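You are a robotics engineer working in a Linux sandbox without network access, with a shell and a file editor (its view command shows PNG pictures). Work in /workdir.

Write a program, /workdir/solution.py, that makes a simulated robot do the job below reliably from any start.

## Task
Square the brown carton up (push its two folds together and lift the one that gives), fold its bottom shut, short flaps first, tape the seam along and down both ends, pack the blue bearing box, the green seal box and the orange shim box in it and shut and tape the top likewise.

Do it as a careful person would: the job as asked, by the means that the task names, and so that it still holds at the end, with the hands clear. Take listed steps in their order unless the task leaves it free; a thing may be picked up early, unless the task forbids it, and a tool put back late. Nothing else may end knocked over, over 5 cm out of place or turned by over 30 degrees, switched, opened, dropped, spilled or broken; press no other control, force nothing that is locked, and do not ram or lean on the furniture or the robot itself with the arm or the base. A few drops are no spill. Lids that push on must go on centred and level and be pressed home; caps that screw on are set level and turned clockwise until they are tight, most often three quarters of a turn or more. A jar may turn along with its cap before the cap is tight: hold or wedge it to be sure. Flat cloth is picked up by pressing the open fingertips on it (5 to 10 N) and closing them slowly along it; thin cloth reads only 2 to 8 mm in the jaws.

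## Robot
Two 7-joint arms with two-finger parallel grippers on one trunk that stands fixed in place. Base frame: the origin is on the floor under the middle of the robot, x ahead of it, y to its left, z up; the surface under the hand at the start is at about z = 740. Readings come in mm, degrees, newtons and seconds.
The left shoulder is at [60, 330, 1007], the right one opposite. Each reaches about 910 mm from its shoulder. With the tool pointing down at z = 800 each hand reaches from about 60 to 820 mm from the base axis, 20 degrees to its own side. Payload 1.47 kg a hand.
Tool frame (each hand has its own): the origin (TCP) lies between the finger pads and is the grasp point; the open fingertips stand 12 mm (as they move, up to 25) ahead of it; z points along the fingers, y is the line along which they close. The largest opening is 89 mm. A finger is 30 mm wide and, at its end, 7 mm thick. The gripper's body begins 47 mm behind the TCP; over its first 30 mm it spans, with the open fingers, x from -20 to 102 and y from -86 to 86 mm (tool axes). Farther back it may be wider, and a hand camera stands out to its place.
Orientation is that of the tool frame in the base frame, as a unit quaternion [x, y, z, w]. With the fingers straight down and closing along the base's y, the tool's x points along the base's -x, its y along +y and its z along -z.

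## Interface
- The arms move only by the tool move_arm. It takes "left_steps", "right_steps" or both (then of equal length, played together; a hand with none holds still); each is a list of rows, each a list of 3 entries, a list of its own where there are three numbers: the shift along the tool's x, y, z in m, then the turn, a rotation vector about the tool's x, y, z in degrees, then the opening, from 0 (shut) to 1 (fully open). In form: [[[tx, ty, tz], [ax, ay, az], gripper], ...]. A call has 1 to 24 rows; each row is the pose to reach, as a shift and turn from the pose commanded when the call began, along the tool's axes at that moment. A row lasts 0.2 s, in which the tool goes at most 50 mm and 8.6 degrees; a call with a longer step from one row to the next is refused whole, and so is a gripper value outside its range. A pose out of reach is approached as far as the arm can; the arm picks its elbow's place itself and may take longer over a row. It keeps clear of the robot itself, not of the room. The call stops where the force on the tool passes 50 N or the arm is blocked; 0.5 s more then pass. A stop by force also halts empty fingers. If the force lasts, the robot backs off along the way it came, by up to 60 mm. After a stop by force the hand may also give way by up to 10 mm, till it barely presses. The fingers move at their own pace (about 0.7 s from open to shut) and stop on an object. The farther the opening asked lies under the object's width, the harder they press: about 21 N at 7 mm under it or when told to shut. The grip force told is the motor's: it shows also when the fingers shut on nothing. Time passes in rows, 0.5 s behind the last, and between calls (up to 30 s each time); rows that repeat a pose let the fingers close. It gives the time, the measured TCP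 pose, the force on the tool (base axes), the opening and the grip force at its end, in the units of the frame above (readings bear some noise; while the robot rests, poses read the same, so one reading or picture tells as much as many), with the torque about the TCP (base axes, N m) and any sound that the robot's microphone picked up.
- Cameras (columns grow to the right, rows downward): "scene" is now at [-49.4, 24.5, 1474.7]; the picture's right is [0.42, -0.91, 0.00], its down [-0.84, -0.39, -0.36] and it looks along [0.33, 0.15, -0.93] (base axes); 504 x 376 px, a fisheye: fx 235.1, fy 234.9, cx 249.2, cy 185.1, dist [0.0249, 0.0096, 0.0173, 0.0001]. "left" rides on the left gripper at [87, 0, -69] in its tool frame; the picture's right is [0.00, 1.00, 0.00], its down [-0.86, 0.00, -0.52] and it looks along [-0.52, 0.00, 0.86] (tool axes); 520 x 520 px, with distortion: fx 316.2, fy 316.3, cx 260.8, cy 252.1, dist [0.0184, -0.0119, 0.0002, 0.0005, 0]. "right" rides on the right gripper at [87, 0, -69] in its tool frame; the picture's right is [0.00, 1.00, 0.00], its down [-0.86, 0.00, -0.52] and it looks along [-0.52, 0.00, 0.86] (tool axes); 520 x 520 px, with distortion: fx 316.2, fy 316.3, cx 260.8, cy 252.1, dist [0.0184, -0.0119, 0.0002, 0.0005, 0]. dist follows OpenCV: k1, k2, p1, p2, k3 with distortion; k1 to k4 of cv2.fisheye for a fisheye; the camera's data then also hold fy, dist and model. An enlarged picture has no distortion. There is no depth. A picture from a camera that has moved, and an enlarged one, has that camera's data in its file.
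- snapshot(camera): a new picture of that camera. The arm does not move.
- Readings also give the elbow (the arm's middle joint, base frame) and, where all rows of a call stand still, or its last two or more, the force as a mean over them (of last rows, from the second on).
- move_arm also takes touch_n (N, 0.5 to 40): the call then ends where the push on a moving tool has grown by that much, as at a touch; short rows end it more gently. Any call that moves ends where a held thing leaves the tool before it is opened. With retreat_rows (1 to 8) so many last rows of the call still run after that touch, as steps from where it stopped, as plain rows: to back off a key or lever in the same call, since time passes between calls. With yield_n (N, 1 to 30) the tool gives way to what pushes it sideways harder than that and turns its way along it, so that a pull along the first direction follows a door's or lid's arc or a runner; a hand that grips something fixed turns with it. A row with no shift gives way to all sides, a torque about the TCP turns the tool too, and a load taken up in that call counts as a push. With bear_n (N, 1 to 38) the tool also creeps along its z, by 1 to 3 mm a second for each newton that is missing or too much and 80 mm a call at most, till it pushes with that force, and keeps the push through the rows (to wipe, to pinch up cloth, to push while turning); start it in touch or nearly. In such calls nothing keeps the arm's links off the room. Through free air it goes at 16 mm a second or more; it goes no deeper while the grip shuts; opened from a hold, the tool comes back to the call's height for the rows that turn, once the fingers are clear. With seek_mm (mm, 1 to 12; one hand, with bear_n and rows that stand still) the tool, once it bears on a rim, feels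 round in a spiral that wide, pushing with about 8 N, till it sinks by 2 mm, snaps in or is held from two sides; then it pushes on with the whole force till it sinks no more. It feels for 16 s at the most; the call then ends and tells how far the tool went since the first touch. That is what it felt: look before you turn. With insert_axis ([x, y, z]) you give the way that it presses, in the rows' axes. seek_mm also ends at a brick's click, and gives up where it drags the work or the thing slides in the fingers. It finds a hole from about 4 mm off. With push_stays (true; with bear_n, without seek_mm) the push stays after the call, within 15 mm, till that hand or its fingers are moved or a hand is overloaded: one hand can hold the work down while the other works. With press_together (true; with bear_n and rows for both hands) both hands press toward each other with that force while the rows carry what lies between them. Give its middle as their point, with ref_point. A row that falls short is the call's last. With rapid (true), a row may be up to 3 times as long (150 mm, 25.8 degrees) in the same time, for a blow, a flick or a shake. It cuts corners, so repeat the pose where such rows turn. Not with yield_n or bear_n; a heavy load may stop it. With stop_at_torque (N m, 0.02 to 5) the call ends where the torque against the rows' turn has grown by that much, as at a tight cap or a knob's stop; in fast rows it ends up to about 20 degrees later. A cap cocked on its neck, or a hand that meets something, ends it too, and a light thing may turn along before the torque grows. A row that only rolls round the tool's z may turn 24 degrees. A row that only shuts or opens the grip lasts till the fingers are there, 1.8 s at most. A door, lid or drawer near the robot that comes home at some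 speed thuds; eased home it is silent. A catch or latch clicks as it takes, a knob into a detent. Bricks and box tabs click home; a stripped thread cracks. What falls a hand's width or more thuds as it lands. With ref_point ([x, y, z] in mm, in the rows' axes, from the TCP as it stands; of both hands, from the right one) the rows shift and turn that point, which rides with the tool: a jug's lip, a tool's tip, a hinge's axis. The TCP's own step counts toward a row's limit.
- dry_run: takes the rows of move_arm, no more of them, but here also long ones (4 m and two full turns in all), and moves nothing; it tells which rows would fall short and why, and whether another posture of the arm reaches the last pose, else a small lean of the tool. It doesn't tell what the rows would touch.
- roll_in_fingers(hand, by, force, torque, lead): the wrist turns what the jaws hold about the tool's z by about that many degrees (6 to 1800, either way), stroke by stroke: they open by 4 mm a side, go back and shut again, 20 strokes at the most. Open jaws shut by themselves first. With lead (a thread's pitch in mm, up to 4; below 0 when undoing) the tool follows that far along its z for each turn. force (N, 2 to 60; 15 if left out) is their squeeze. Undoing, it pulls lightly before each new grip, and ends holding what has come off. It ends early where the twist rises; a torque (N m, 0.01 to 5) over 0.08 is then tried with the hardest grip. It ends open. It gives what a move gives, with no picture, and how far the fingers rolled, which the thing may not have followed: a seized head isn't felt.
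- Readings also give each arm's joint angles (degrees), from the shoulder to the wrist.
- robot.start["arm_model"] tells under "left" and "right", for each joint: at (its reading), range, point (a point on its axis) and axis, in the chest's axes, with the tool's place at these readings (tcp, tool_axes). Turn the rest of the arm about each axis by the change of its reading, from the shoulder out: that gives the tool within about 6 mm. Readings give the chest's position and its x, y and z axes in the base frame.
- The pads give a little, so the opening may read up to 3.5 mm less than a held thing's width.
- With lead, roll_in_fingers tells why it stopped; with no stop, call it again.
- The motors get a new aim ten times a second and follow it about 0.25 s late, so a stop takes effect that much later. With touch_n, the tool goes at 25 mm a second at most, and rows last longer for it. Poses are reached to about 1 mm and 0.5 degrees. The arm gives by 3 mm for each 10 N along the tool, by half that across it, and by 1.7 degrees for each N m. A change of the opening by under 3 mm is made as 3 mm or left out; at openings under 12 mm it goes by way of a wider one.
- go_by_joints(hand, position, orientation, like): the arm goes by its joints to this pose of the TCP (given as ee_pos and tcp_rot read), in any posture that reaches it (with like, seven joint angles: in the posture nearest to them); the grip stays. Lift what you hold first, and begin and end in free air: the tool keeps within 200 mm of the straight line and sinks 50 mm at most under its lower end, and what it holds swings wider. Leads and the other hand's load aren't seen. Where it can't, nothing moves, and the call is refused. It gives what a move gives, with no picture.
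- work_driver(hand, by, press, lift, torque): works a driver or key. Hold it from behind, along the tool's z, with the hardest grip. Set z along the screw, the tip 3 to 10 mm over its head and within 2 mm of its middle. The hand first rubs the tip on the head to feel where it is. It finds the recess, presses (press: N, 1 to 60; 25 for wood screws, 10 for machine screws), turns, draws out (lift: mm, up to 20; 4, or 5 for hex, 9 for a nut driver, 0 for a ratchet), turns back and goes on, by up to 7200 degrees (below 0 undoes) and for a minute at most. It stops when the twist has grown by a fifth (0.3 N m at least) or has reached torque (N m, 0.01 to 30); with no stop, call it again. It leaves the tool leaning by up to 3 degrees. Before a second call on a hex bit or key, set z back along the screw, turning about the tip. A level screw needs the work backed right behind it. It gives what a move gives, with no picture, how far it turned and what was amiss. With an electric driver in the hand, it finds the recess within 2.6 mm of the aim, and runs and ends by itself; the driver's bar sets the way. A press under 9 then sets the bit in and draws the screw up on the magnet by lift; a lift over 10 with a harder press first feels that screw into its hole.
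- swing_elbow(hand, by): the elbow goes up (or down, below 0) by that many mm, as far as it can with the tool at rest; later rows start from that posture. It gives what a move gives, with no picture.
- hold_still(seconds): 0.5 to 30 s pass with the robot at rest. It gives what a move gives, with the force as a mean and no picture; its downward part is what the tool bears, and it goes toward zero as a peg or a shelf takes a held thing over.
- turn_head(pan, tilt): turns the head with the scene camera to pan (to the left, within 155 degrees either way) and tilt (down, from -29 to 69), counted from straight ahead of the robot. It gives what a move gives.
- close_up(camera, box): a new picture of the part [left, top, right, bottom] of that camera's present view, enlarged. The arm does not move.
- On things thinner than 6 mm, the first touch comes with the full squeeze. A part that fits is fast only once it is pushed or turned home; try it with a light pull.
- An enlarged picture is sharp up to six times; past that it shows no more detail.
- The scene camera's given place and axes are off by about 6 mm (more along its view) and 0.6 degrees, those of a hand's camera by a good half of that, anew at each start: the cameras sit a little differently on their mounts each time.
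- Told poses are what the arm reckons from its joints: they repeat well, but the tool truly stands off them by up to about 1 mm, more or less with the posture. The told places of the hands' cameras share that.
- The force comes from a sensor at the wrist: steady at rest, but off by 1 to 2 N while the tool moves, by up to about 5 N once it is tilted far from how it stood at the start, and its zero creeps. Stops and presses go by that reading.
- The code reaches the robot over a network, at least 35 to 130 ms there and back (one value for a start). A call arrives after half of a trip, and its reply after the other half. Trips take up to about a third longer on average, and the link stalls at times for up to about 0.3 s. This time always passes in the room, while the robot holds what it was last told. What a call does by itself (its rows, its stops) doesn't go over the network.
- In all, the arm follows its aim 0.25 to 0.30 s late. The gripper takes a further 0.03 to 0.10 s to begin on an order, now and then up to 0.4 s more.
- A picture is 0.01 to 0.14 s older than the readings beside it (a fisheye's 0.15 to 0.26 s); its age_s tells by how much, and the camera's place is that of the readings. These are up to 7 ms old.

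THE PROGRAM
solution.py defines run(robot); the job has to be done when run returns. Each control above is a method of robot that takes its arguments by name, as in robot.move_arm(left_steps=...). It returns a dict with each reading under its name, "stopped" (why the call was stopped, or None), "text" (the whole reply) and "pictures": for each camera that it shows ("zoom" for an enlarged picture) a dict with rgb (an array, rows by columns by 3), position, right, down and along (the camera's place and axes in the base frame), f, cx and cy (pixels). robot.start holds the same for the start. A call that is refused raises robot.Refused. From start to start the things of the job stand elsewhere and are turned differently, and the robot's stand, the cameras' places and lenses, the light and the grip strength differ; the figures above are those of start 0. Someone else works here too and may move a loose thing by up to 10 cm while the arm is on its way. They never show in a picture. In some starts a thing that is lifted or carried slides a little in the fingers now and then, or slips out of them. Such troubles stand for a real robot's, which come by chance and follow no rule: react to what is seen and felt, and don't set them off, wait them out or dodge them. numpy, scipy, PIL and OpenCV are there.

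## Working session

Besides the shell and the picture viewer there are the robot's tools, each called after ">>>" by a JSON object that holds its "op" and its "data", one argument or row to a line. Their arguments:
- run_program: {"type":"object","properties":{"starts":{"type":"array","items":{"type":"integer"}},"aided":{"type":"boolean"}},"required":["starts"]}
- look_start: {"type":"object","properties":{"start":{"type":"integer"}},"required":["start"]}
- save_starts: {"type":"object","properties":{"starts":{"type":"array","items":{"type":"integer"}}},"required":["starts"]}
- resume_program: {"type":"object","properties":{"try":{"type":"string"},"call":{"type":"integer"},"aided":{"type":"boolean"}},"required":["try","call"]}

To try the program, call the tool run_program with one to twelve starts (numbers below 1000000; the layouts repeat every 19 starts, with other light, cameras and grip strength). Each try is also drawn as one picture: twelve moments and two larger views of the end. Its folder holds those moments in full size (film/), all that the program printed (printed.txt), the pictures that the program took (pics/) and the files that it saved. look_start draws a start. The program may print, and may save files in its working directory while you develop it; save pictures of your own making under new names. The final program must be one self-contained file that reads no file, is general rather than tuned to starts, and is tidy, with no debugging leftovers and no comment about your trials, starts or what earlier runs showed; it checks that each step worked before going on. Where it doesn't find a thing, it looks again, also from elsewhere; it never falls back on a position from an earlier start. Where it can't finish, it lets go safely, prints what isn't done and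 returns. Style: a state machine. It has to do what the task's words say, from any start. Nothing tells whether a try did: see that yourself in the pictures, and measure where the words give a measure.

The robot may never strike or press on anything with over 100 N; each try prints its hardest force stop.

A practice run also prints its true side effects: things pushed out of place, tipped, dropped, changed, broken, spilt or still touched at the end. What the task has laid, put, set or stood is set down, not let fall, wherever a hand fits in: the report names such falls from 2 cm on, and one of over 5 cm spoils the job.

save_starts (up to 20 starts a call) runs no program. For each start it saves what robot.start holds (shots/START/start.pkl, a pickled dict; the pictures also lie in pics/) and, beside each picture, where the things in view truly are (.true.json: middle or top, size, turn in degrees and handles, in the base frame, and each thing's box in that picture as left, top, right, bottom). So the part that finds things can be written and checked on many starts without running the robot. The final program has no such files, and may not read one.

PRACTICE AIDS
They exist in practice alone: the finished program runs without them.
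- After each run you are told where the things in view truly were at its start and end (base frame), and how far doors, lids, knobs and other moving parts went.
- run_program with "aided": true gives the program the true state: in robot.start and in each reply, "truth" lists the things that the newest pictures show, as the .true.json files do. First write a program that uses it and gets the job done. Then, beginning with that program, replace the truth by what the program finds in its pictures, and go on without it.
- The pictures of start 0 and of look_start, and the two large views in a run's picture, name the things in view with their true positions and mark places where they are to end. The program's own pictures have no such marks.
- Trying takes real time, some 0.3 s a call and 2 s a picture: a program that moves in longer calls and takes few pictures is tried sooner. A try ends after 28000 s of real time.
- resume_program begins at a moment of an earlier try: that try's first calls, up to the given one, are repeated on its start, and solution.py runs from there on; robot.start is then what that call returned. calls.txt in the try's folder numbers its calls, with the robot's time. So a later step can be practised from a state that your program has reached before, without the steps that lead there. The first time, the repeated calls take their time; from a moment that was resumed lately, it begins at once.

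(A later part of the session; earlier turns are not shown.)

```bash
cd /workdir && cat src/b_view.py src/c_sight.py
```

```text
# ---------------------------------------------------------------- pictures

def ramp(value, low, high):
    return np.clip((value - low) / (high - low), 0, 1).astype(np.float32)


class View:
    """A picture with its camera, and its colours against the table's grey."""

    def __init__(self, picture, slack=0.0):
        self.rgb = picture["rgb"]
        self.slack = slack      # how far a thing's size may seem off in it
        self.position = np.array(picture["position"], float)
        self.axes = np.column_stack([picture["right"], picture["down"], picture["along"]])
        self.focal = np.array([picture["f"], picture.get("fy", picture["f"])], float)
        self.centre = np.array([picture["cx"], picture["cy"]], float)
        self.fisheye = picture.get("model") == "fisheye"
        self.dist = np.array(picture.get("dist", np.zeros(5)), float)
        light = np.log(cv2.GaussianBlur(self.rgb.astype(np.float32), (0, 0), 0.8) + 10)
        tint = light[..., ::2] - light[..., 1:2]
        usable, grey = tint[::4, ::4][(light[::4, ::4, 1] > 4) & (light[::4, ::4, 1] < 5.55)], np.zeros(2)
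        for radius in (0.22, 0.12, 0.07, 0.05):
            near = usable[np.linalg.norm(usable - grey, axis=1) < radius]
            grey = np.median(near, axis=0) if len(near) > 100 else grey
        self.light, self.red, self.blue = light.mean(axis=2), tint[..., 0] - grey[0], tint[..., 1] - grey[1]

    def project(self, points):
        local = (points - self.position) @ self.axes
        n = local[..., :2] / np.maximum(local[..., 2:], 10)
        r, k = np.linalg.norm(n, axis=-1, keepdims=True) + 1e-9, self.dist
        if self.fisheye:
            t = np.arctan(r)
            n = n / r * t * (1 + k[0] * t ** 2 + k[1] * t ** 4 + k[2] * t ** 6 + k[3] * t ** 8)
        else:
            r2 = np.minimum(r * r, 2.5)
            n = n * (1 + k[0] * r2 + k[1] * r2 * r2)
        return n * self.focal + self.centre

    def on_level(self, pixels, z):
        K = np.array([[self.focal[0], 0, self.centre[0]], [0, self.focal[1], self.centre[1]], [0, 0, 1]])
        undistort = cv2.fisheye.undistortPoints if self.fisheye else cv2.undistortPoints
        n = undistort(np.asarray(pixels, float).reshape(-1, 1, 2), K, self.dist)[:, 0]
        rays = np.c_[n, np.ones(len(n))] @ self.axes.T
        return self.position + rays * (z - self.position[2]) / np.minimum(rays[:, 2:], -1e-3)

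    def scale(self, point):
        """Pixels to the mm at a point."""
        return self.focal[0] / max(50, (point - self.position) @ self.axes[:, 2])

    def shows(self, pixels):
        return ((pixels > 1) & (pixels < np.array(self.rgb.shape[1::-1]) - 2)).all(axis=-1)

    def mask(self, colour):
        """From 0 to 1 for each pixel: how surely it has one of the COLOURS."""
        hues, strengths = np.degrees(np.arctan2(self.blue, self.red)), np.hypot(self.red, self.blue)
        return np.max([ramp(strengths, weak, strong) * ramp(np.abs(wrap(hues - hue)), spread + 6, spread)
                       for hue, spread, weak, strong in COLOURS[colour]], axis=0)


def sample(image, pixels):
    flat = pixels.reshape(-1, pixels.shape[-2], 2).astype(np.float32)
    return cv2.remap(image, flat, None, cv2.INTER_LINEAR, borderMode=cv2.BORDER_REPLICATE).reshape(pixels.shape[:-1])


def block(xs, ys, zs):
    return np.array([(x, y, z) for x in xs for y in ys for z in zs], float)


def disc(x, y, radius, zs):
    return np.array([(x + radius * cos(a), y + radius * sin(a), z) for a in range(0, 360, 15) for z in zs])


def posed(points, poses):
    """Points of a model, set at each of the poses (x, y, z, yaw)."""
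    poses = np.asarray(poses, float)[..., None, :]
    c, s = np.cos(np.radians(poses[..., 3])), np.sin(np.radians(poses[..., 3]))
    x, y, z = points.T
    return np.stack([c * x - s * y, s * x + c * y, z + 0 * c], axis=-1) + poses[..., :3]


def outline(view, solids, pose):
    """Model points on the rim of what convex solids cover in a picture, and the outward directions there."""
    cover = np.zeros(view.rgb.shape[:2], np.float32)
    points, normals = [], []
    for solid in solids:
        shape = view.project(posed(solid, pose))
        hull = cv2.convexHull(shape.astype(np.float32), returnPoints=False)[:, 0]
        cv2.fillConvexPoly(cover, np.round(shape[hull] * 8).astype(np.int32), 1, shift=3)
        for a, b in zip(hull, np.roll(hull, -1)):
            side = shape[b] - shape[a]
            count = min(40, round(np.linalg.norm(side) / 4))
            points += [solid[a] + (solid[b] - solid[a]) * (i + 0.5) / count for i in range(count)]
            normals += [unit([side[1], -side[0]]) for _ in range(count)]
    if not points:
        return np.zeros((0, 3)), np.zeros((0, 2))
    points, normals = np.array(points), np.array(normals)
    beyond = view.project(posed(points, pose)) + 3 * normals
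    keep = view.shows(beyond) & (sample(cover, beyond) < 0.5)
    return points[keep], normals[keep]


def fit(sights, solids, pose, span, rounds=5):
    """Moves a model, within `span` of a pose (x, y, z, yaw), till its outline lies on the rim of the masks.

    sights are pairs of a view and a mask. Returns the pose and how well it fits, from 0 to 1.
    """
    pose, span = np.array(pose, float), np.array(span, float)
    grid = np.array(np.meshgrid(*[np.linspace(-1, 1, 7) if s else [0] for s in span])).reshape(4, -1).T
    quality = 0.0
    for _ in range(rounds):
        poses = pose + grid * span
        total, count = np.zeros(len(poses)), 0
        for view, mask in sights:
            points, normals = outline(view, solids, pose)
            if len(points):
                gap = max(1.5, max(span[0] / 3, view.slack) * view.scale(pose[:3]))
                soft, pixels = cv2.GaussianBlur(mask, (0, 0), gap / 2), view.project(posed(points, poses))
                total += (sample(soft, pixels - normals * gap) - sample(soft, pixels + normals * gap)).sum(axis=1)
                count += len(points)
        if count < 8:
            return pose, 0.0
        pose, quality, span = poses[total.argmax()], total.max() / count, span / 2.2
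    return pose, quality


def blobs(mask, join):
    """The convex hulls of a mask's patches, largest first; patches nearer than `join` pixels count as one."""
    solid = cv2.morphologyEx((mask > 0.5).astype(np.uint8), cv2.MORPH_CLOSE, np.ones((join, join), np.uint8))
    contours = cv2.findContours(solid, cv2.RETR_EXTERNAL, cv2.CHAIN_APPROX_NONE)[0]
    return sorted((cv2.convexHull(c)[:, 0] for c in contours if len(c) > 8), key=cv2.contourArea, reverse=True)


# ---------------------------------------------------------------- the things

# hue, its spread, and the strengths between which a pixel comes to count
COLOURS = {"brown": [(-59, 9, 0.08, 0.26)], "red": [(-8, 14, 0.25, 0.5)],
           "blue": [(125, 22, 0.1, 0.3)], "green": [(-148, 22, 0.1, 0.3)],
           "orange": [(-35, 9, 0.15, 0.3), (-46, 8, 0.5, 0.7)]}
BOX_SIZES = {"green": (75, 58, 20), "orange": (70, 48, 24), "blue": (56, 56, 36)}
Box = namedtuple("Box", "x y yaw size")

# The carton, in axes with x along its length.  Flat, its printed side lies toward +x.
LENGTH, WIDTH, WALL, FLAP, CARD = 226.0, 156.0, 96.0, 76.0, 3.0
SHORT_HINGE_DROP = 4.0      # the short flaps hinge this much lower than the long ones
FLAT_LENGTH, FLAT_WIDTH = 370.0, WALL + 2 * FLAP
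FLAT = [block((-182, 32), (-124, 124), (1, 3)), block((-32, 182), (-124, 124), (5, 9)),
        block((-182, 182), (-117, 117), (3, 7))]
SLEEVE = [block((-111, 111), (-117, 117), (2, WIDTH - 3)), block((-107, 107), (-124, 124), (1, 3)),
          block((-107, 107), (-124, 124), (WIDTH - 5, WIDTH - 3))]
LYING = [solid + np.outer(solid[:, 2] - WIDTH / 2, (0.1, 0, 0)) for solid in SLEEVE]      # it springs back askew
ON_ITS_SIDE = [np.minimum(solid, (math.inf, WALL / 2 + 5, math.inf)) for solid in SLEEVE]      # its bottom shut

# The tape gun on its side, in axes with x toward its nose.
HUB, HANDLE_Y, HANDLE_WIDTH, GUN_MIDDLE = (36.5, 9.4), -17.5, 21.4, 29.0
GUN = [disc(*HUB, 36.5, [53]),
       block((-152, -23), (HANDLE_Y - HANDLE_WIDTH / 2, HANDLE_Y + HANDLE_WIDTH / 2), (16.5, 41.5))]
FINGERS = [block((-14, 14.5), (side * 44.6, side * 51), (-8, 11)) for side in (1, -1)]


def standing(hinge, short, long):
    """The carton with its upper hinges at a height and its upper flaps folded in by these angles."""
    z = hinge - TABLE
    solids = [block((-LENGTH / 2, LENGTH / 2), (-WIDTH / 2, WIDTH / 2), (4, z))]
    for side in (1, -1):
        solids.append(np.array([(side * (LENGTH / 2 - r * sin(short) - t), y, z - SHORT_HINGE_DROP + r * cos(short))
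                                for r in (0, FLAP) for y in (-73, 73) for t in (0, CARD)]))
        solids.append(np.array([(x, side * (WIDTH / 2 - r * sin(long) - t), z + r * cos(long))
                                for r in (0, FLAP) for x in (-110, 110) for t in (0, CARD)]))
    return solids


def cuboid(size):
    return block((-size[0] / 2, size[0] / 2), (-size[1] / 2, size[1] / 2), (0, size[2]))


def on_table(place):
    return place.x, place.y, TABLE, place.yaw


def in_reach(point):
    return 200 < point[0] < 880 and -680 < point[1] < 480


def patches(view, colour, height, least, most):
    """(hull, middle) of each patch of a colour on the table whose area (mm squared) lies within the bounds."""
    found = []
    for hull in blobs(view.mask(colour), max(3, round(7 * view.scale(view.on_level(view.centre, TABLE)[0])))):
        ground = view.on_level(hull, TABLE + height)
        moments = cv2.moments(ground[:, :2].astype(np.float32))
        if least < moments["m00"] < most:
            middle = np.array([moments["m10"], moments["m01"]]) / moments["m00"]
            if in_reach(middle):
                found.append((hull, middle))
    return found


def best_fit(sights, solids, starts, span):
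    """(Place, quality) of the best fit from several starting places."""
    rough = max((fit(sights, solids, on_table(start), span, 2) for start in starts), key=lambda result: result[1])
    pose, quality = fit(sights, solids, rough[0], np.array(span) / 2, 5)
    return Place(pose[0], pose[1], wrap(pose[3])), quality


def find_box(view, colour, gun=None):
    """The box of a colour, upright or fallen on a side, or None."""
    a, b, c = BOX_SIZES[colour]
    best, best_quality = None, 0.5
    for hull, middle in patches(view, colour, c / 2, 0.3 * a * b, 3.5 * a * b)[:4]:
        if gun and apart(middle, gun) < 150:
            continue
        mask = cv2.fillConvexPoly(np.zeros(view.rgb.shape[:2], np.float32), hull, 1)
        mask = np.maximum(mask, view.mask(colour) * cv2.dilate(mask, np.ones((5, 5))))
        for size, doubt in (((a, b, c), 0.0), ((a, c, b), 0.12), ((b, c, a), 0.12)):
            if best_quality + doubt < 0.85:
                starts = [Place(*middle, yaw) for yaw in range(0, 180, 30)]
                place, quality = best_fit([(view, mask)], [cuboid(size)], starts, (14, 14, 0, 16))
                if quality - doubt > best_quality:
                    best, best_quality = Box(*place, size), quality - doubt
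    return best


def find_gun(view):
    """The tape gun lying on its side, by its red hub and handle, or None."""
    sights = [(view, view.mask("red"))]
    best, best_quality = None, 0.4
    for _, middle in patches(view, "red", 53, 1500, 7000)[:3]:
        starts = [Place(*(middle - posed(np.array([[*HUB, 0]]), (0, 0, 0, yaw))[0, :2]), yaw)
                  for yaw in range(-180, 180, 12)]
        starts = [start for start in starts
                  if view.shows(view.project(posed(GUN[1], on_table(start)).mean(axis=0)))] or starts
        place, quality = best_fit(sights, GUN, starts, (12, 12, 0, 8))
        if quality > best_quality:
            best, best_quality = place, quality
    return best


def find_flat(view):
    """The flat carton, or None.  Its print tells its ends apart."""
    area = FLAT_LENGTH * FLAT_WIDTH
    for _, middle in patches(view, "brown", 5, 0.5 * area, 2 * area)[:1]:
        starts = [Place(*middle, yaw) for yaw in range(0, 180, 15)]
        place, quality = best_fit([(view, view.mask("brown"))], FLAT, starts, (45, 45, 0, 9))
        if quality > 0.45:
            panel = block(range(20, 160, 3), range(-30, 31, 3), [9])
            ends = [place._replace(yaw=wrap(place.yaw + turn)) for turn in (0, 180)]
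            return max(ends, key=lambda end: sample(view.light, view.project(posed(panel, on_table(end)))).std())
    return None


def find_erected(view, shapes, near):
    """The carton in one of these shapes, somewhere near a place, or None."""
    starts = [Place(near.x + x, near.y + y, near.yaw + turn)
              for x in range(-120, 121, 60) for y in range(-120, 121, 60) for turn in (-50, -25, 0, 25, 50)]
    sights = [(view, view.mask("brown"))]
    place, quality = max((best_fit(sights, solids, starts, (36, 36, 0, 14)) for solids in shapes), key=lambda f: f[1])
    return place if quality > 0.55 else None


def free_depth(view):
    """How far ahead the table's middle is free, up to the white leaflet that stands on it."""
    xs, ys = np.arange(450, 900, 5), np.arange(-260, 161, 5)
    pixels = view.project(block(xs, ys, [TABLE])).reshape(len(xs), len(ys), 2)
    light, plain = sample(view.light, pixels), sample(np.hypot(view.red, view.blue), pixels) < 0.15
    white = plain & (light > np.percentile(light[plain], 35) + 0.22)
    rows = np.flatnonzero(cv2.erode(white.astype(np.uint8), np.ones((1, 17), np.uint8), borderValue=0).any(axis=1))
    return xs[rows[0]] if len(rows) else xs[-1]


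def handle_in_jaws(view, tool):
    """(along x, along z, pitch) of the gun's handle in the tool's axes, by how wide it looks; or None."""
    widths = view.mask("red")[:, 140:380].sum(axis=1)
    rows = np.arange(10, 280, 5)
    end = rows[-1] + np.argmax(widths[rows[-1]:] < 0.3 * widths[rows[-1]])
    if widths[rows].min() < 50 or end == rows[-1]:
        return None
    camera, down, along = np.array([view.position - tool.p, *view.axes.T[1:]]) @ tool.R
    rays = along + np.outer((np.r_[rows, end] - view.centre[1]) / view.focal[1], down)
    points = camera + rays[:-1] * (view.focal[0] * HANDLE_WIDTH / widths[rows])[:, None]
    slope, z = np.polyfit(points[:, 0], points[:, 2], 1)
    depth = (z + slope * camera[0] - camera[2]) / (rays[-1, 2] - slope * rays[-1, 0])
    return np.array([camera[0] + rays[-1, 0] * depth, z, -math.degrees(math.atan(slope))])


def taped(view, place, top, end):
    """Whether tape, a stronger brown than the card, covers both flaps along half the seam and runs down that end."""
    tint = view.red - view.blue
    for xs, zs in ((end * np.arange(0, 106, 5), [top]), ([end * LENGTH / 2], top - np.arange(8, 36, 3))):
        strip, card = (sample(tint, view.project(posed(block(xs, ys, zs), (place.x, place.y, 0, place.yaw))))
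                       for ys in ((-9, 9), (-55, 55)))
        if np.mean(strip > np.median(card) + 0.15) < 0.9:
            return False
    return True


class Eyes:
    """The three cameras, with what has been learned of how they sit."""

    def __init__(self, body):
        self.body = body
        self.mounts = {}                    # each hand camera's place in its tool's axes
        self.scene_error = np.zeros(3)
        self.wide = None

    def aim_head(self, pan, tilt):
        self.body.call("turn_head", pan=pan, tilt=tilt)
        self.wide = View(self.body.call("snapshot", camera="scene")["pictures"]["scene"])

    def scene(self, x, y):
        """An enlarged picture of the table around a point."""
        size = np.array(self.wide.rgb.shape[1::-1])
        middle = np.clip(self.wide.project(np.array([x, y, TABLE])), 86, size - 86)
        box = [int(value + side * 85) for side in (-1, 1) for value in middle]
        view = View(self.body.call("close_up", camera="scene", box=box)["pictures"]["zoom"], slack=5)
        view.position -= self.scene_error
        return view

    def hand(self, hand, slack=0.0):
        """A hand camera's picture.  The first clear one of the open fingers tells where that camera sits."""
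        view = View(self.body.call("snapshot", camera=hand)["pictures"][hand], slack)
        tool = self.body.measured(hand)
        if hand not in self.mounts and self.body.width(hand) > FULL_OPENING - 1:
            dark = ramp(view.light - np.median(view.light), -0.4, -1.1)
            pose, quality = fit([(view, dark)], [finger @ tool.R.T for finger in FINGERS], (*tool.p, 0), (9, 9, 9, 0), 7)
            if quality > 0.29:
                self.mounts[hand] = tool.R.T @ (view.position - pose[:3])
        if hand in self.mounts:
            view.position = tool.p + tool.R @ self.mounts[hand]
        return view
```

```bash
cd /workdir && cat dev/build.py dev/lg.py dev/st.py dev/ed.py dev/pic.py; ls dev; ls runs/048_start4 | head -20
```

```text
"""build.py [final] [resume=run:call] [stop=state:side]"""
import sys,glob,py_compile
s=''.join(open(f).read() for f in sorted(glob.glob('/workdir/src/[a-e]_*.py')))
A=dict((a.split('=')+[''])[:2] for a in sys.argv[1:])
if 'final' not in A:
    x=''
    if 'resume' in A:
        r,c=A['resume'].split(':'); d=glob.glob(f'/workdir/runs/{r}*')[0]
        x+=open('/workdir/dev/model.py').read()+'\nRESUME=%r; _N[0]=%s\n'%(open(f'{d}/state{c}.pkl','rb').read(),A.get('n',c))
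    if 'stop' in A: x+='STOP=%r\n'%(tuple(A['stop'].split(':')),)
    if 'extra' in A: x+=open(A['extra']).read()
    s+=open('/workdir/dev/wrap.py').read().replace('#SETTINGS',x)
open('/workdir/solution.py','w').write(s); py_compile.compile('/workdir/solution.py',doraise=True)
"""lg.py [run] [from] [to] : the log, without joint angles unless q is given; 's' = states and findings only"""
import sys,glob,re
A=sys.argv[1:]; q='q' in A; s='s' in A; A=[a for a in A if a not in('q','s')]
for d in sorted(glob.glob(f'/workdir/runs/{A[0]}*')):
    lo,hi=(int(A[1]) if len(A)>1 else 0),(int(A[2]) if len(A)>2 else 9999); print('==',d.split('/')[-1])
    for l in open(d+'/log.txt'):
        if not lo<=int(l.split()[0])<=hi: continue
        l=re.sub(r' +',' ',l.rstrip()).replace('right hand out of reach, approached as far as the arm can: row 1','') if ' sw ' in l else re.sub(r' +',' ',l.rstrip())
        if s and l.split()[1] in('mo','go','sw') and not re.search('WALL|limit|blocked|reach|meet',l): continue
        print((l if q else re.sub(r' q\([^)]*\)','',l))[:230])
"""st.py run state : the log lines of a state"""
import sys,glob,re
for d in sorted(glob.glob(f'/workdir/runs/{sys.argv[1]}*')):
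    on=False; print('==',d.split('/')[-1])
    for l in open(d+'/log.txt'):
        if ' STATE ' in l: on=re.search(sys.argv[2],l)
        if on and ' moved ' not in l and ' sw ' not in l and (len(sys.argv)<4 or re.search(sys.argv[3],l)): print(re.sub(r' +',' ',re.sub(r' q\([^)]*\)','',l.rstrip()))[:150])
def sub(f,a,b):
    f='/workdir/src/'+{'a':'a_base','b':'b_view','c':'c_sight','d':'d_poses','e':'e_job'}[f]+'.py'
    s=open(f).read(); assert s.count(a)==1,(f,a,s.count(a)); open(f,'w').write(s.replace(a,b))
import sys,json,glob,pickle; sys.path.insert(0,'/workdir/dev')
from PIL import Image
_s=''.join(open(f).read() for f in sorted(glob.glob('/workdir/src/[a-e]_*.py'))); open('/tmp/all.py','w').write(_s); exec(compile(_s,'/tmp/all.py','exec'))
def path(run,name): return glob.glob(f'/workdir/runs/{run}*/pics/{name}*.png')[0]
def load(run,name=None,slack=0):
    f=path(run,name) if name else run; d=json.load(open(f[:-3]+'json')); d['rgb']=np.array(Image.open(f).convert('RGB')); return View(d,slack)
def draw(view,solids,pose,im=None,col=(0,255,0)):
    im=view.rgb.copy() if im is None else im
    pts,_=outline(view,solids,np.array(pose,float))
    if len(pts):
        for p in view.project(posed(pts,pose)): cv2.circle(im,tuple(int(round(x)) for x in p),1,col,-1)
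    return im
def show(ims,cols=3,out='/tmp/t.png',k=1):
    ims=[np.dstack([(i*255).astype(np.uint8)]*3) if i.ndim==2 else i for i in ims]
    h=max(i.shape[0] for i in ims); w=max(i.shape[1] for i in ims); cols=min(cols,len(ims))
    W=np.zeros((h*((len(ims)+cols-1)//cols),w*cols,3),np.uint8)
    for n,i in enumerate(ims): W[h*(n//cols):h*(n//cols)+i.shape[0],w*(n%cols):w*(n%cols)+i.shape[1]]=i
    Image.fromarray(cv2.resize(W,None,fx=k,fy=k,interpolation=cv2.INTER_AREA)).save(out)
CAM=np.column_stack([[0,1,0],[-0.857,0,-0.515],[-0.515,0,0.857]])
def hand(run,name,slack=0):
    v=load(run,name,slack); d=glob.glob(f'/workdir/runs/{run}*')[0]
    f=max(glob.glob(d+'/state*.pkl'),key=lambda f:int(f.split('state')[-1][:-4])); m=pickle.load(open(f,'rb'))[2]
    R=v.axes@CAM.T; h=name.split('_')[1]
    if h in m: v.position=v.position+R@(m[h]-[87,0,-69])
    return v
build.py
cam.py
e1.py
e2.py
e3.py
ed.py
fake.py
film.py
fl.py
gun.py
gun2.py
kin.py
last.sh
lay.py
lg.py
lib0.py
lib1.py
mk.sh
model.py
off.py
p0.py
p1.py
p2.py
pic.py
sq.py
st.py
sv.py
t.py
t10.py
t11.py
t12.py
t13.py
t2.py
t3.py
t4.py
t5.py
t6.py
t7.py
t8.py
t9.py
tile.py
tp.py
wrap.py
z_survey.py
calls.txt
film
film.png
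log.txt
pics
printed.txt
solution.py
state0.pkl
state100.pkl
state112.pkl
state13.pkl
state148.pkl
state159.pkl
state162.pkl
state164.pkl
state165.pkl
state21.pkl
state23.pkl
state34.pkl
state37.pkl
```

```bash
cd /workdir && python3 dev/st.py 048_start4 'lay_gun' | cut -c1-260 | head -50
```

```text
== 048_start4
148 STATE lay_gun_down bottom 316.5
149 mo r(368,175,1032) F(-1,-2,-6) w22
150 mo l(505,212,1031) F(0,-1,0) w44
151 mo r(653,-315,1105) F(-1,-2,-6) w22
153 mo r(581,-525,826) F(-2,-2,-3) w22
154 mo r(585,-527,776) F(-1,-1,3) w22
155 mo r(585,-527,776) F(0,0,0) w45
156 mo r(584,-526,926) F(0,0,0) w45 right hand out of reach, approached as far as the arm can: row 4 (row 4: joint 6 at its end (1 is at the shoul
156 TROUBLE a pose was out of reach
157 mo r(582,-527,934) F(0,0,0) w45 right hand out of reach, approached as far as the arm can: row 2 (row 2: joint 6 at its end (1 is at the shoul
158 mo r(581,-527,942) F(0,0,0) w45 right hand out of reach, approached as far as the arm can: row 2 (row 2: joint 6 at its end (1 is at the shoul
159 mo r(580,-527,952) F(0,0,-1) w45 right hand out of reach, approached as far as the arm can: row 2 (row 2: joint 6 at its end (1 is at the shoul
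```

```bash
cd /workdir && cat dev/wrap.py; python3 dev/lg.py 048_start4 100 170 q | cut -c1-200; python3 dev/lg.py 048_start8 q | grep -n -B8 -A3 "TROUBLE" | head -40 | cut -c1-200
```

```text
# ================= development wrapper
import pickle as _pk, traceback as _tb
_LOG=open('log.txt','w',buffering=1); _T={}; _N=[0]
def log(*a): print(_N[0],*a,file=_LOG)
def _r(v): return '('+','.join('%d'%round(x) for x in v)+')'
_call=Body.call
def _call2(s,name,**k):
    try: r=_call(s,name,**k)
    finally: _N[0]+=1
    for t in r.get('truth',[]):
        o=_T.get(t['name']); _T[t['name']]=t
        if o and not any(s.holds.values()) and t['name'].split()[-1] in('box','gun','leaflet') and np.linalg.norm(np.subtract(o['centre'],t['centre']))>8: log('  moved',t['name'],_r(o['centre']),_r(t['centre']),t['yaw'],t['tilt'])
    if name in('move_arm','go_by_joints','swing_elbow'):
        hs=[h for h in HANDS if h+'_steps' in k or k.get('hand')==h]
        w=s.arms['left'].elbow_out(s.joints('left'))
        log('   ',name[:2],*[h[0]+_r(s.measured(h).p)+' F'+_r(s.force(h))+' w%.0f'%s.width(h)+' q'+_r(s.joints(h)) for h in hs],'WALL%d'%w if w>406 else '',(r['stopped'] or '')[:70],r.get('heard') or '',*[l.strip()[:110] for l in r['text'].split('\n') if 'out of reach' in l or 'would meet' in l])
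    return r
Body.call=_call2
def _truth():
    c=_T.get('brown carton'); b=_T.get('brown carton back wall'); o=''
    if c and b: o='C'+_r((np.array(c['centre'])+b['centre'])/2)+' %d/%d'%(c['yaw'],c['tilt'])
    return o+' '+' '.join(n.split()[2][0]+n.split()[3][0].upper()+'%d'%t['now'] for n,t in sorted(_T.items()) if 'now' in t and abs(t['now'])>1.5 and n.split()[2:4] not in(['back','wall'],['right','wall']))
_bf=best_fit; _last=[]
def best_fit(*a):
    _last.append(_bf(*a)); return _last[-1]
_ofe=Job.match_carton
def _ofe2(s,stages,place):
    _last.clear(); r=_ofe(s,stages,place); log('  see',_r(place),'->',r[0] and r[0].state,r[1] and _r(r[1]),*['%.2f'%l[1] for l in _last],_truth()); return r
Job.match_carton=_ofe2
_tp=taped
def taped(*a):
    r=_tp(*a); log('  taped',r); return r
def _wrapfind(f,name):
    def g(view,*a):
        r=f(view,*a); t=next((t for n,t in _T.items() if n.startswith(name or a[0])),None)
        log('  find',name or a[0],r and _r(r[:3]),r and r[3:] or '',t and _r([*t['centre'],t['yaw'],t['tilt']])); return r
    return g
find_box=_wrapfind(find_box,None); find_gun=_wrapfind(find_gun,'red tape')
_hij=handle_in_jaws
def handle_in_jaws(*a):
    r=_hij(*a); log('  jaws',None if r is None else r.round(1)); return r
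_KEEP=lambda j:{k:v for k,v in vars(j).items() if k not in('body','eyes','views','roller')}
class _Spy:
    def __init__(s,job): s.job=job
    def __getattr__(s,name):
        f=getattr(s.job,name)
        if not callable(f) or name=='let_go': return f
        def g():
            j=s.job; log('STATE',name,j.side,j.body.reply.get('clock'))
            st={k:(tuple(v) if isinstance(v,tuple) else {a:tuple(b) for a,b in v.items()} if isinstance(v,dict) else v) for k,v in _KEEP(j).items() if k!='way_back'}
            _pk.dump((name,st,j.eyes.mounts,j.eyes.scene_error),open('state%d.pkl'%_N[0],'wb'))
            if name==STOP[0] and j.side==STOP[1]: return 'done'
            try: return f()
            except Trouble as e: log('TROUBLE',e); raise
        return g
STOP=(None,None); RESUME=None
#SETTINGS
def run(robot):
    state='survey'
    if RESUME: robot.start['arm_model']=MODEL['arm_model']
    job=Job(robot)
    if RESUME:
        state,st,job.eyes.mounts,job.eyes.scene_error=_pk.loads(RESUME)
        for k,v in st.items(): setattr(job,k,{a:Box(*b) for a,b in v.items()} if k=='boxes' else Place(*v) if isinstance(v,tuple) and len(v)==3 else v)
        job.eyes.aim_head(0,50)
    finish(_Spy(job),state); log('END',job.body.reply.get('clock'),job.eyes.mounts.keys())
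== 048_start4
100 mo l(465,27,940) F(1,0,9) w49 q(5,-5,30,134,26,29,134)
100 STATE lift_gun bottom 223.4
101 mo r(562,-565,976) F(0,0,0) w89 q(-16,16,-14,96,12,69,87)
102 find red tape (589,-484,60) (590,-482,769,60,0)
103 mo r(584,-529,818) F(0,0,0) w44 q(-15,27,-9,107,15,46,87)
104 mo r(584,-529,773) F(0,0,0) w44 q(-16,32,-8,108,17,41,85)
105 mo r(583,-529,773) F(0,0,0) w22 q(-16,32,-8,108,17,41,85)
106 jaws [-28. -5.8 7.2]
107 mo r(584,-527,774) F(0,0,0) w22 q(-15,32,-8,108,17,41,85)
108 sw r(584,-527,774) F(0,0,0) w22 q(-15,32,-8,108,17,41,85) 
109 mo r(589,-508,864) F(-2,-1,-6) w22 q(-44,38,32,143,11,-67,70)
110 mo r(652,-310,1106) F(-1,-3,-5) w22 q(-44,22,26,117,-71,-56,71)
111 sw r(653,-309,1105) F(-1,-2,-6) w22 q(-44,22,26,117,-71,-56,71) 
112 jaws [-30.1 -3.2 9.3]
112 STATE tape bottom 242.2
113 mo r(629,-274,987) F(-1,-2,-6) w22 q(-39,33,25,129,-60,-61,51)
114 mo r(622,-263,988) F(1,-5,-6) w22 q(-38,31,25,132,-57,-62,48) rip
115 mo r(622,-262,988) F(2,-7,-5) w22 q(-38,31,25,132,-56,-62,48)
116 mo r(621,-261,988) F(2,-8,-5) w22 q(-38,31,25,133,-56,-62,47)
117 mo r(620,-260,1010) F(2,-8,-6) w22 q(-39,27,26,133,-56,-60,50) rip
118 mo r(619,-258,1031) F(2,-8,-6) w23 q(-40,23,27,133,-58,-59,54) rip
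119 mo r(607,-236,1065) F(0,-4,-3) w22 q(-38,15,28,136,-55,-57,51) rip
120 mo r(588,-204,1091) F(-1,-2,-5) w22 q(-35,5,29,141,-49,-54,43)
121 mo r(589,-204,1091) F(-1,-3,-4) w22 q(-35,5,29,141,-49,-54,43)
122 mo r(568,-169,1104) F(-1,-2,-1) w22 q(-32,-2,32,146,-42,-52,34)
123 mo r(568,-169,1104) F(0,-3,1) w22 q(-32,-2,32,146,-42,-52,34)
124 mo r(529,-101,1112) F(-1,-3,3) w22 q(-29,-13,44,152,-22,-48,19) rip, rip
125 mo r(501,-55,1113) F(-1,-3,2) w22 q(-28,-20,54,154,-8,-45,12) rip, rip
126 mo l(463,28,950) F(0,-1,0) w48 q(5,-6,30,134,26,31,135)
127 mo l(505,213,1031) F(0,-1,0) w44 q(-2,8,6,98,20,90,52)
128 mo r(501,-52,1113) F(-1,-3,4) w22 q(-28,-20,54,154,-8,-45,12)
129 sw r(500,-52,1113) F(-1,-3,4) w22 q(-19,-16,48,154,-4,-44,5) 
130 mo r(475,-8,1113) F(-1,-3,3) w22 q(-23,-21,63,152,11,-41,-2) rip
131 sw r(475,-8,1113) F(-1,-3,3) w22 q(-15,-16,59,152,18,-42,-11) 
132 mo r(448,38,1111) F(-1,-2,2) w22 q(-26,-21,79,147,33,-40,-21) rip
133 sw r(447,38,1110) F(-1,-3,2) w22 q(-16,-7,77,144,45,-48,-41) 
134 mo r(413,98,1099) F(0,-2,1) w22 q(-38,-28,103,137,56,-40,-44) rip, rip
135 sw r(413,97,1098) F(-1,-3,2) w22 q(-50,-17,118,135,59,-48,-55) 
136 mo r(386,144,1081) F(-2,-2,2) w22 q(-50,-31,122,125,72,-44,-66) rip
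137 mo r(365,181,1056) F(-2,-2,0) w22 q(-51,-43,124,116,82,-42,-80)
138 mo l(517,69,957) F(0,0,0) w44 q(9,18,12,98,22,75,63)
139 mo l(518,70,940) F(-2,1,9) w45 q(10,19,12,99,22,73,63)
140 mo r(355,198,1039) F(-2,-1,-5) w22 q(-56,-45,131,112,85,-45,-85)
141 mo r(356,195,1025) F(-3,0,-5) w22 q(-56,-46,131,113,83,-45,-80)
142 mo r(358,193,1025) F(-2,0,-6) w22 q(-56,-46,131,114,83,-45,-80)
143 mo r(358,191,1025) F(-4,1,-6) w22 q(-55,-46,131,114,82,-45,-79) rip
144 mo r(359,190,1025) F(-4,2,-6) w22 q(-55,-46,130,115,82,-45,-78)
145 mo r(359,189,1025) F(-4,2,-6) w22 q(-55,-45,130,115,81,-45,-78)
146 mo r(360,187,1007) F(-4,2,-5) w22 q(-56,-47,132,116,80,-46,-74) rip
147 mo r(361,187,990) F(-5,2,-5) w22 q(-57,-50,133,117,79,-46,-70) rip
148 mo r(388,140,1033) F(-3,0,-5) w22 q(-57,-33,130,130,63,-48,-46) snap
148 STATE lay_gun_down bottom 316.5
149 mo r(368,175,1032) F(-1,-2,-6) w22 q(-57,-38,132,121,73,-46,-55)
150 mo l(505,212,1031) F(0,-1,0) w44 q(-1,8,5,98,20,90,52)
151 mo r(653,-315,1105) F(-1,-2,-6) w22 q(-89,65,104,132,34,-9,-60)
152 sw r(653,-314,1104) F(-1,-2,-5) w22 q(-120,6,111,125,107,45,-94) 
153 mo r(581,-525,826) F(-2,-2,-3) w22 q(-82,96,82,136,18,-78,-1)
154 mo r(585,-527,776) F(-1,-1,3) w22 q(-48,87,88,56,100,-85,-53)
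155 mo r(585,-527,776) F(0,0,0) w45 q(-48,87,88,56,100,-86,-53)
156 mo r(584,-526,926) F(0,0,0) w45 q(-34,71,71,27,122,-96,-67) right hand out of reach, approached as far as the arm can: row 4 (row 4: joint 6 at its end (1 is at the shoul
156 TROUBLE a pose was out of reach
157 mo r(582,-527,934) F(0,0,0) w45 q(-35,69,71,29,123,-96,-67) right hand out of reach, approached as far as the arm can: row 2 (row 2: joint 6 at its end (1 is at the shoul
158 mo r(581,-527,942) F(0,0,0) w45 q(-34,68,67,27,127,-96,-68) right hand out of reach, approached as far as the arm can: row 2 (row 2: joint 6 at its end (1 is at the shoul
159 mo r(580,-527,952) F(0,0,-1) w45 q(-34,66,64,28,129,-96,-68) right hand out of reach, approached as far as the arm can: row 2 (row 2: joint 6 at its end (1 is at the shoul
159 STATE turn_to_gun bottom 342.6
159 TROUBLE the right arm has no posture for the way
160 mo r(576,-528,970) F(0,0,0) w45 q(-34,64,61,28,133,-96,-69) right hand out of reach, approached as far as the arm can: row 3 (row 3: joint 6 at its end (1 is at the shoul
161 mo r(574,-527,979) F(0,0,0) w45 q(-33,63,56,27,138,-96,-70) right hand out of reach, approached as far as the arm can: row 2 (row 2: joint 6 at its end (1 is at the shoul
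162 mo r(572,-527,986) F(0,0,0) w45 q(-33,62,53,27,141,-96,-71) right hand out of reach, approached as far as the arm can: row 2 (row 2: joint 6 at its end (1 is at the shoul
162 STATE turn_to_gun bottom 345.9
162 TROUBLE the right arm has no posture for the way
163 mo r(570,-528,993) F(0,0,0) w45 q(-33,60,50,27,143,-96,-72) right hand out of reach, approached as far as the arm can: row 2 (row 2: joint 6 at its end (1 is at the shoul
164 mo r(567,-527,1001) F(0,-1,0) w45 q(-33,59,48,27,146,-96,-72) right hand out of reach, approached as far as the arm can: row 2 (row 2: joint 6 at its end (1 is at the shoul
164 STATE turn_to_gun bottom 348.0
164 TROUBLE the right arm has no posture for the way
164 STATE turn_to_gun bottom 348.0
164 TROUBLE the right arm has no posture for the way
164 STATE turn_to_gun bottom 348.0
164 TROUBLE the right arm has no posture for the way
164 STATE turn_to_gun bottom 348.0
164 TROUBLE the right arm has no posture for the way
164 STATE return_gun bottom 348.0
165 mo l(440,251,1120) F(0,-1,0) w89 q(3,-17,7,109,2,88,10)
165 TROUBLE the right arm has no posture for the way
165 STATE return_gun bottom 350.6
165 TROUBLE the right arm has no posture for the way
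165 STATE return_gun bottom 350.6
165 TROUBLE the right arm has no posture for the way
165 STATE return_gun bottom 350.6
165 TROUBLE the right arm has no posture for the way
165 STATE return_gun bottom 350.6
165 TROUBLE the right arm has no posture for the way
165 STATE return_gun bottom 350.6
165 TROUBLE the right arm has no posture for the way
165 STATE return_gun bottom 350.6
165 TROUBLE the right arm has no posture for the way
165 END 350.6 dict_keys(['left', 'right'])
167-163 mo r(373,173,1029) F(-1,1,-2) w22 q(-60,-38,134,123,68,-49,-49)
168-164 mo l(504,213,1032) F(0,0,0) w45 q(0,7,4,98,20,90,52)
169-165 mo r(655,-315,1098) F(-1,1,-2) w22 q(-88,68,101,134,16,-14,-46)
170-166 sw r(655,-315,1098) F(-1,1,-2) w22 q(-76,40,66,120,-77,-36,59) 
171-167 mo r(581,-524,826) F(-2,1,-2) w22 q(-67,56,55,140,16,-66,46)
172-168 mo r(585,-526,774) F(1,0,-1) w22 q(-44,74,61,54,128,-73,-60)
173-169 mo r(584,-526,773) F(0,0,0) w45 q(-44,75,60,53,127,-74,-60)
174-170 mo r(584,-526,926) F(0,0,0) w45 q(-34,70,66,27,127,-95,-68) right hand out of reach, approached as far as the arm can: row 4 (row 4: joint 6 at its end (1 is at the shoul
175:170 TROUBLE a pose was out of reach
176-171 mo r(582,-526,935) F(0,0,0) w45 q(-34,69,66,27,128,-95,-68) right hand out of reach, approached as far as the arm can: row 2 (row 2: joint 6 at its end (1 is at the shoul
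177-172 mo r(579,-527,945) F(0,0,0) w45 q(-34,68,65,27,128,-96,-68) right hand out of reach, approached as far as the arm can: row 2 (row 2: joint 6 at its end (1 is at the shoul
178-173 mo r(578,-527,955) F(0,0,-1) w45 q(-34,66,63,28,131,-95,-68) right hand out of reach, approached as far as the arm can: row 2 (row 2: joint 6 at its end (1 is at the shoul
179-173 STATE turn_to_gun bottom 350.6
180:173 TROUBLE the right arm has no posture for the way
181-174 mo r(574,-528,971) F(0,0,0) w45 q(-34,64,59,27,135,-96,-69) right hand out of reach, approached as far as the arm can: row 3 (row 3: joint 6 at its end (1 is at the shoul
182-175 mo r(572,-528,978) F(0,0,0) w45 q(-33,62,55,27,139,-96,-70) right hand out of reach, approached as far as the arm can: row 2 (row 2: joint 6 at its end (1 is at the shoul
183-176 mo r(570,-528,988) F(0,0,0) w45 q(-34,61,52,28,142,-96,-71) right hand out of reach, approached as far as the arm can: row 2 (row 2: joint 6 at its end (1 is at the shoul
184-176 STATE turn_to_gun bottom 353.9
185:176 TROUBLE the right arm has no posture for the way
186-177 mo r(568,-528,995) F(0,0,0) w45 q(-34,59,47,29,147,-95,-72) right hand out of reach, approached as far as the arm can: row 2 (row 2: joint 6 at its end (1 is at the shoul
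187-178 mo r(565,-527,1002) F(0,0,0) w45 q(-32,59,44,27,149,-96,-73) right hand out of reach, approached as far as the arm can: row 2 (row 2: joint 6 at its end (1 is at the shoul
188-178 STATE turn_to_gun bottom 356.2
189:178 TROUBLE the right arm has no posture for the way
190-178 STATE turn_to_gun bottom 356.2
191:178 TROUBLE the right arm has no posture for the way
192-178 STATE turn_to_gun bottom 356.2
193:178 TROUBLE the right arm has no posture for the way
194-178 STATE turn_to_gun bottom 356.2
195:178 TROUBLE the right arm has no posture for the way
196-178 STATE return_gun bottom 356.2
197-179 mo l(440,250,1120) F(0,0,0) w89 q(4,-17,7,109,2,88,10)
198:179 TROUBLE the right arm has no posture for the way
199-179 STATE return_gun bottom 358.8
200:179 TROUBLE the right arm has no posture for the way
201-179 STATE return_gun bottom 358.8
202:179 TROUBLE the right arm has no posture for the way
203-179 STATE return_gun bottom 358.8
204:179 TROUBLE the right arm has no posture for the way
205-179 STATE return_gun bottom 358.8
206:179 TROUBLE the right arm has no posture for the way
```

```bash
cd /workdir && for s in 1 2 5 6 10 11 7 9; do echo "== $s"; python3 dev/st.py 048_start$s'$' 'xxx' >/dev/null; grep -E "TROUBLE|STATE" runs/048_start$s/log.txt | awk '{printf "%s ", ($2=="STATE")? $3 : "\n   **"$0"**\n"}'; echo; done | cut -c1-900
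```

```text
== 1
survey park_gun park_gun clear align align square stand fold_short fold_long turn_to_gun turn_to_gun hold_flaps lift_gun tape lay_gun_down check_tape turn_upright turn_upright set_on_bottom pack pack pack pack fold_short fold_long turn_to_gun turn_to_gun hold_flaps lift_gun tape lay_gun_down check_tape return_gun return_gun hands_clear 
== 2
survey park_gun park_gun clear clear clear align align square stand fold_short fold_long turn_to_gun turn_to_gun hold_flaps lift_gun tape lay_gun_down check_tape turn_upright turn_upright set_on_bottom pack pack pack pack fold_short fold_long turn_to_gun turn_to_gun hold_flaps lift_gun tape lay_gun_down check_tape return_gun return_gun hands_clear 
== 5
survey park_gun park_gun clear clear clear align align square stand fold_short fold_long turn_to_gun turn_to_gun hold_flaps lift_gun tape lay_gun_down check_tape turn_upright turn_upright set_on_bottom pack pack pack pack fold_short fold_long turn_to_gun turn_to_gun hold_flaps lift_gun tape lay_gun_down check_tape return_gun return_gun hands_clear 
== 6
survey park_gun park_gun clear clear align align square stand fold_short fold_long turn_to_gun turn_to_gun hold_flaps lift_gun tape lay_gun_down check_tape turn_upright turn_upright set_on_bottom pack pack pack pack fold_short fold_long turn_to_gun turn_to_gun hold_flaps lift_gun tape lay_gun_down check_tape return_gun return_gun hands_clear 
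== 10
survey park_gun park_gun clear clear align align align square stand fold_short fold_long turn_to_gun turn_to_gun hold_flaps lift_gun tape lay_gun_down check_tape turn_upright turn_upright set_on_bottom pack pack pack pack fold_short fold_long turn_to_gun turn_to_gun hold_flaps lift_gun tape lay_gun_down check_tape return_gun return_gun hands_clear 
== 11
survey park_gun park_gun clear clear align align square stand fold_short fold_long turn_to_gun turn_to_gun hold_flaps lift_gun tape lay_gun_down check_tape turn_upright turn_upright set_on_bottom pack pack pack pack fold_short fold_long turn_to_gun turn_to_gun hold_flaps lift_gun tape lay_gun_down check_tape return_gun return_gun hands_clear 
== 7
survey park_gun park_gun clear clear align align square stand fold_short fold_long turn_to_gun turn_to_gun hold_flaps lift_gun tape lay_gun_down check_tape turn_upright turn_upright set_on_bottom pack pack pack pack fold_short fold_long turn_to_gun turn_to_gun hold_flaps lift_gun tape lay_gun_down 
   **341 TROUBLE what the right hand held has slipped out**
 turn_to_gun 
   **344 TROUBLE the right arm has no posture for the way**
 turn_to_gun 
   **346 TROUBLE the right arm has no posture for the way**
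 turn_to_gun 
   **346 TROUBLE the right arm has no posture for the way**
 turn_to_gun 
   **346 TROUBLE the right arm has no posture for the way**
 turn_to_gun 
   **346 TROUBLE the right arm has no posture for the way**
 turn_to_gun 
   **346 TROUBLE the right arm has no posture for the way**
 return_gun 
   **348 TROUBLE the right arm has no posture for the way**
 return_gun 
   **348 TROUBLE the right arm has no posture for the way**
 return_gun 
   **348 TROUBLE the right arm has no posture for the way**
 return_gun 
   **348 TROUBLE the right arm has no posture for the way**
 return_gun 
   **348 TROUBLE the right arm has no posture for the way**
 return_gun 
   **348 TROUBLE the right arm has no posture for the way**
 return_gun 
   **348 TROUBLE the right arm has no posture for the way**
 
== 9
survey park_gun park_gun clear align align align square stand fold_short fold_long turn_to_gun turn_to_gun hold_flaps lift_gun tape lay_gun_down check_tape turn_upright turn_upright set_on_bottom pack pack pack pack fold_short fold_long turn_to_gun turn_to_gun hold_flaps lift_gun tape lay_gun_down check_tape return_gun return_gun hands_clear 
```

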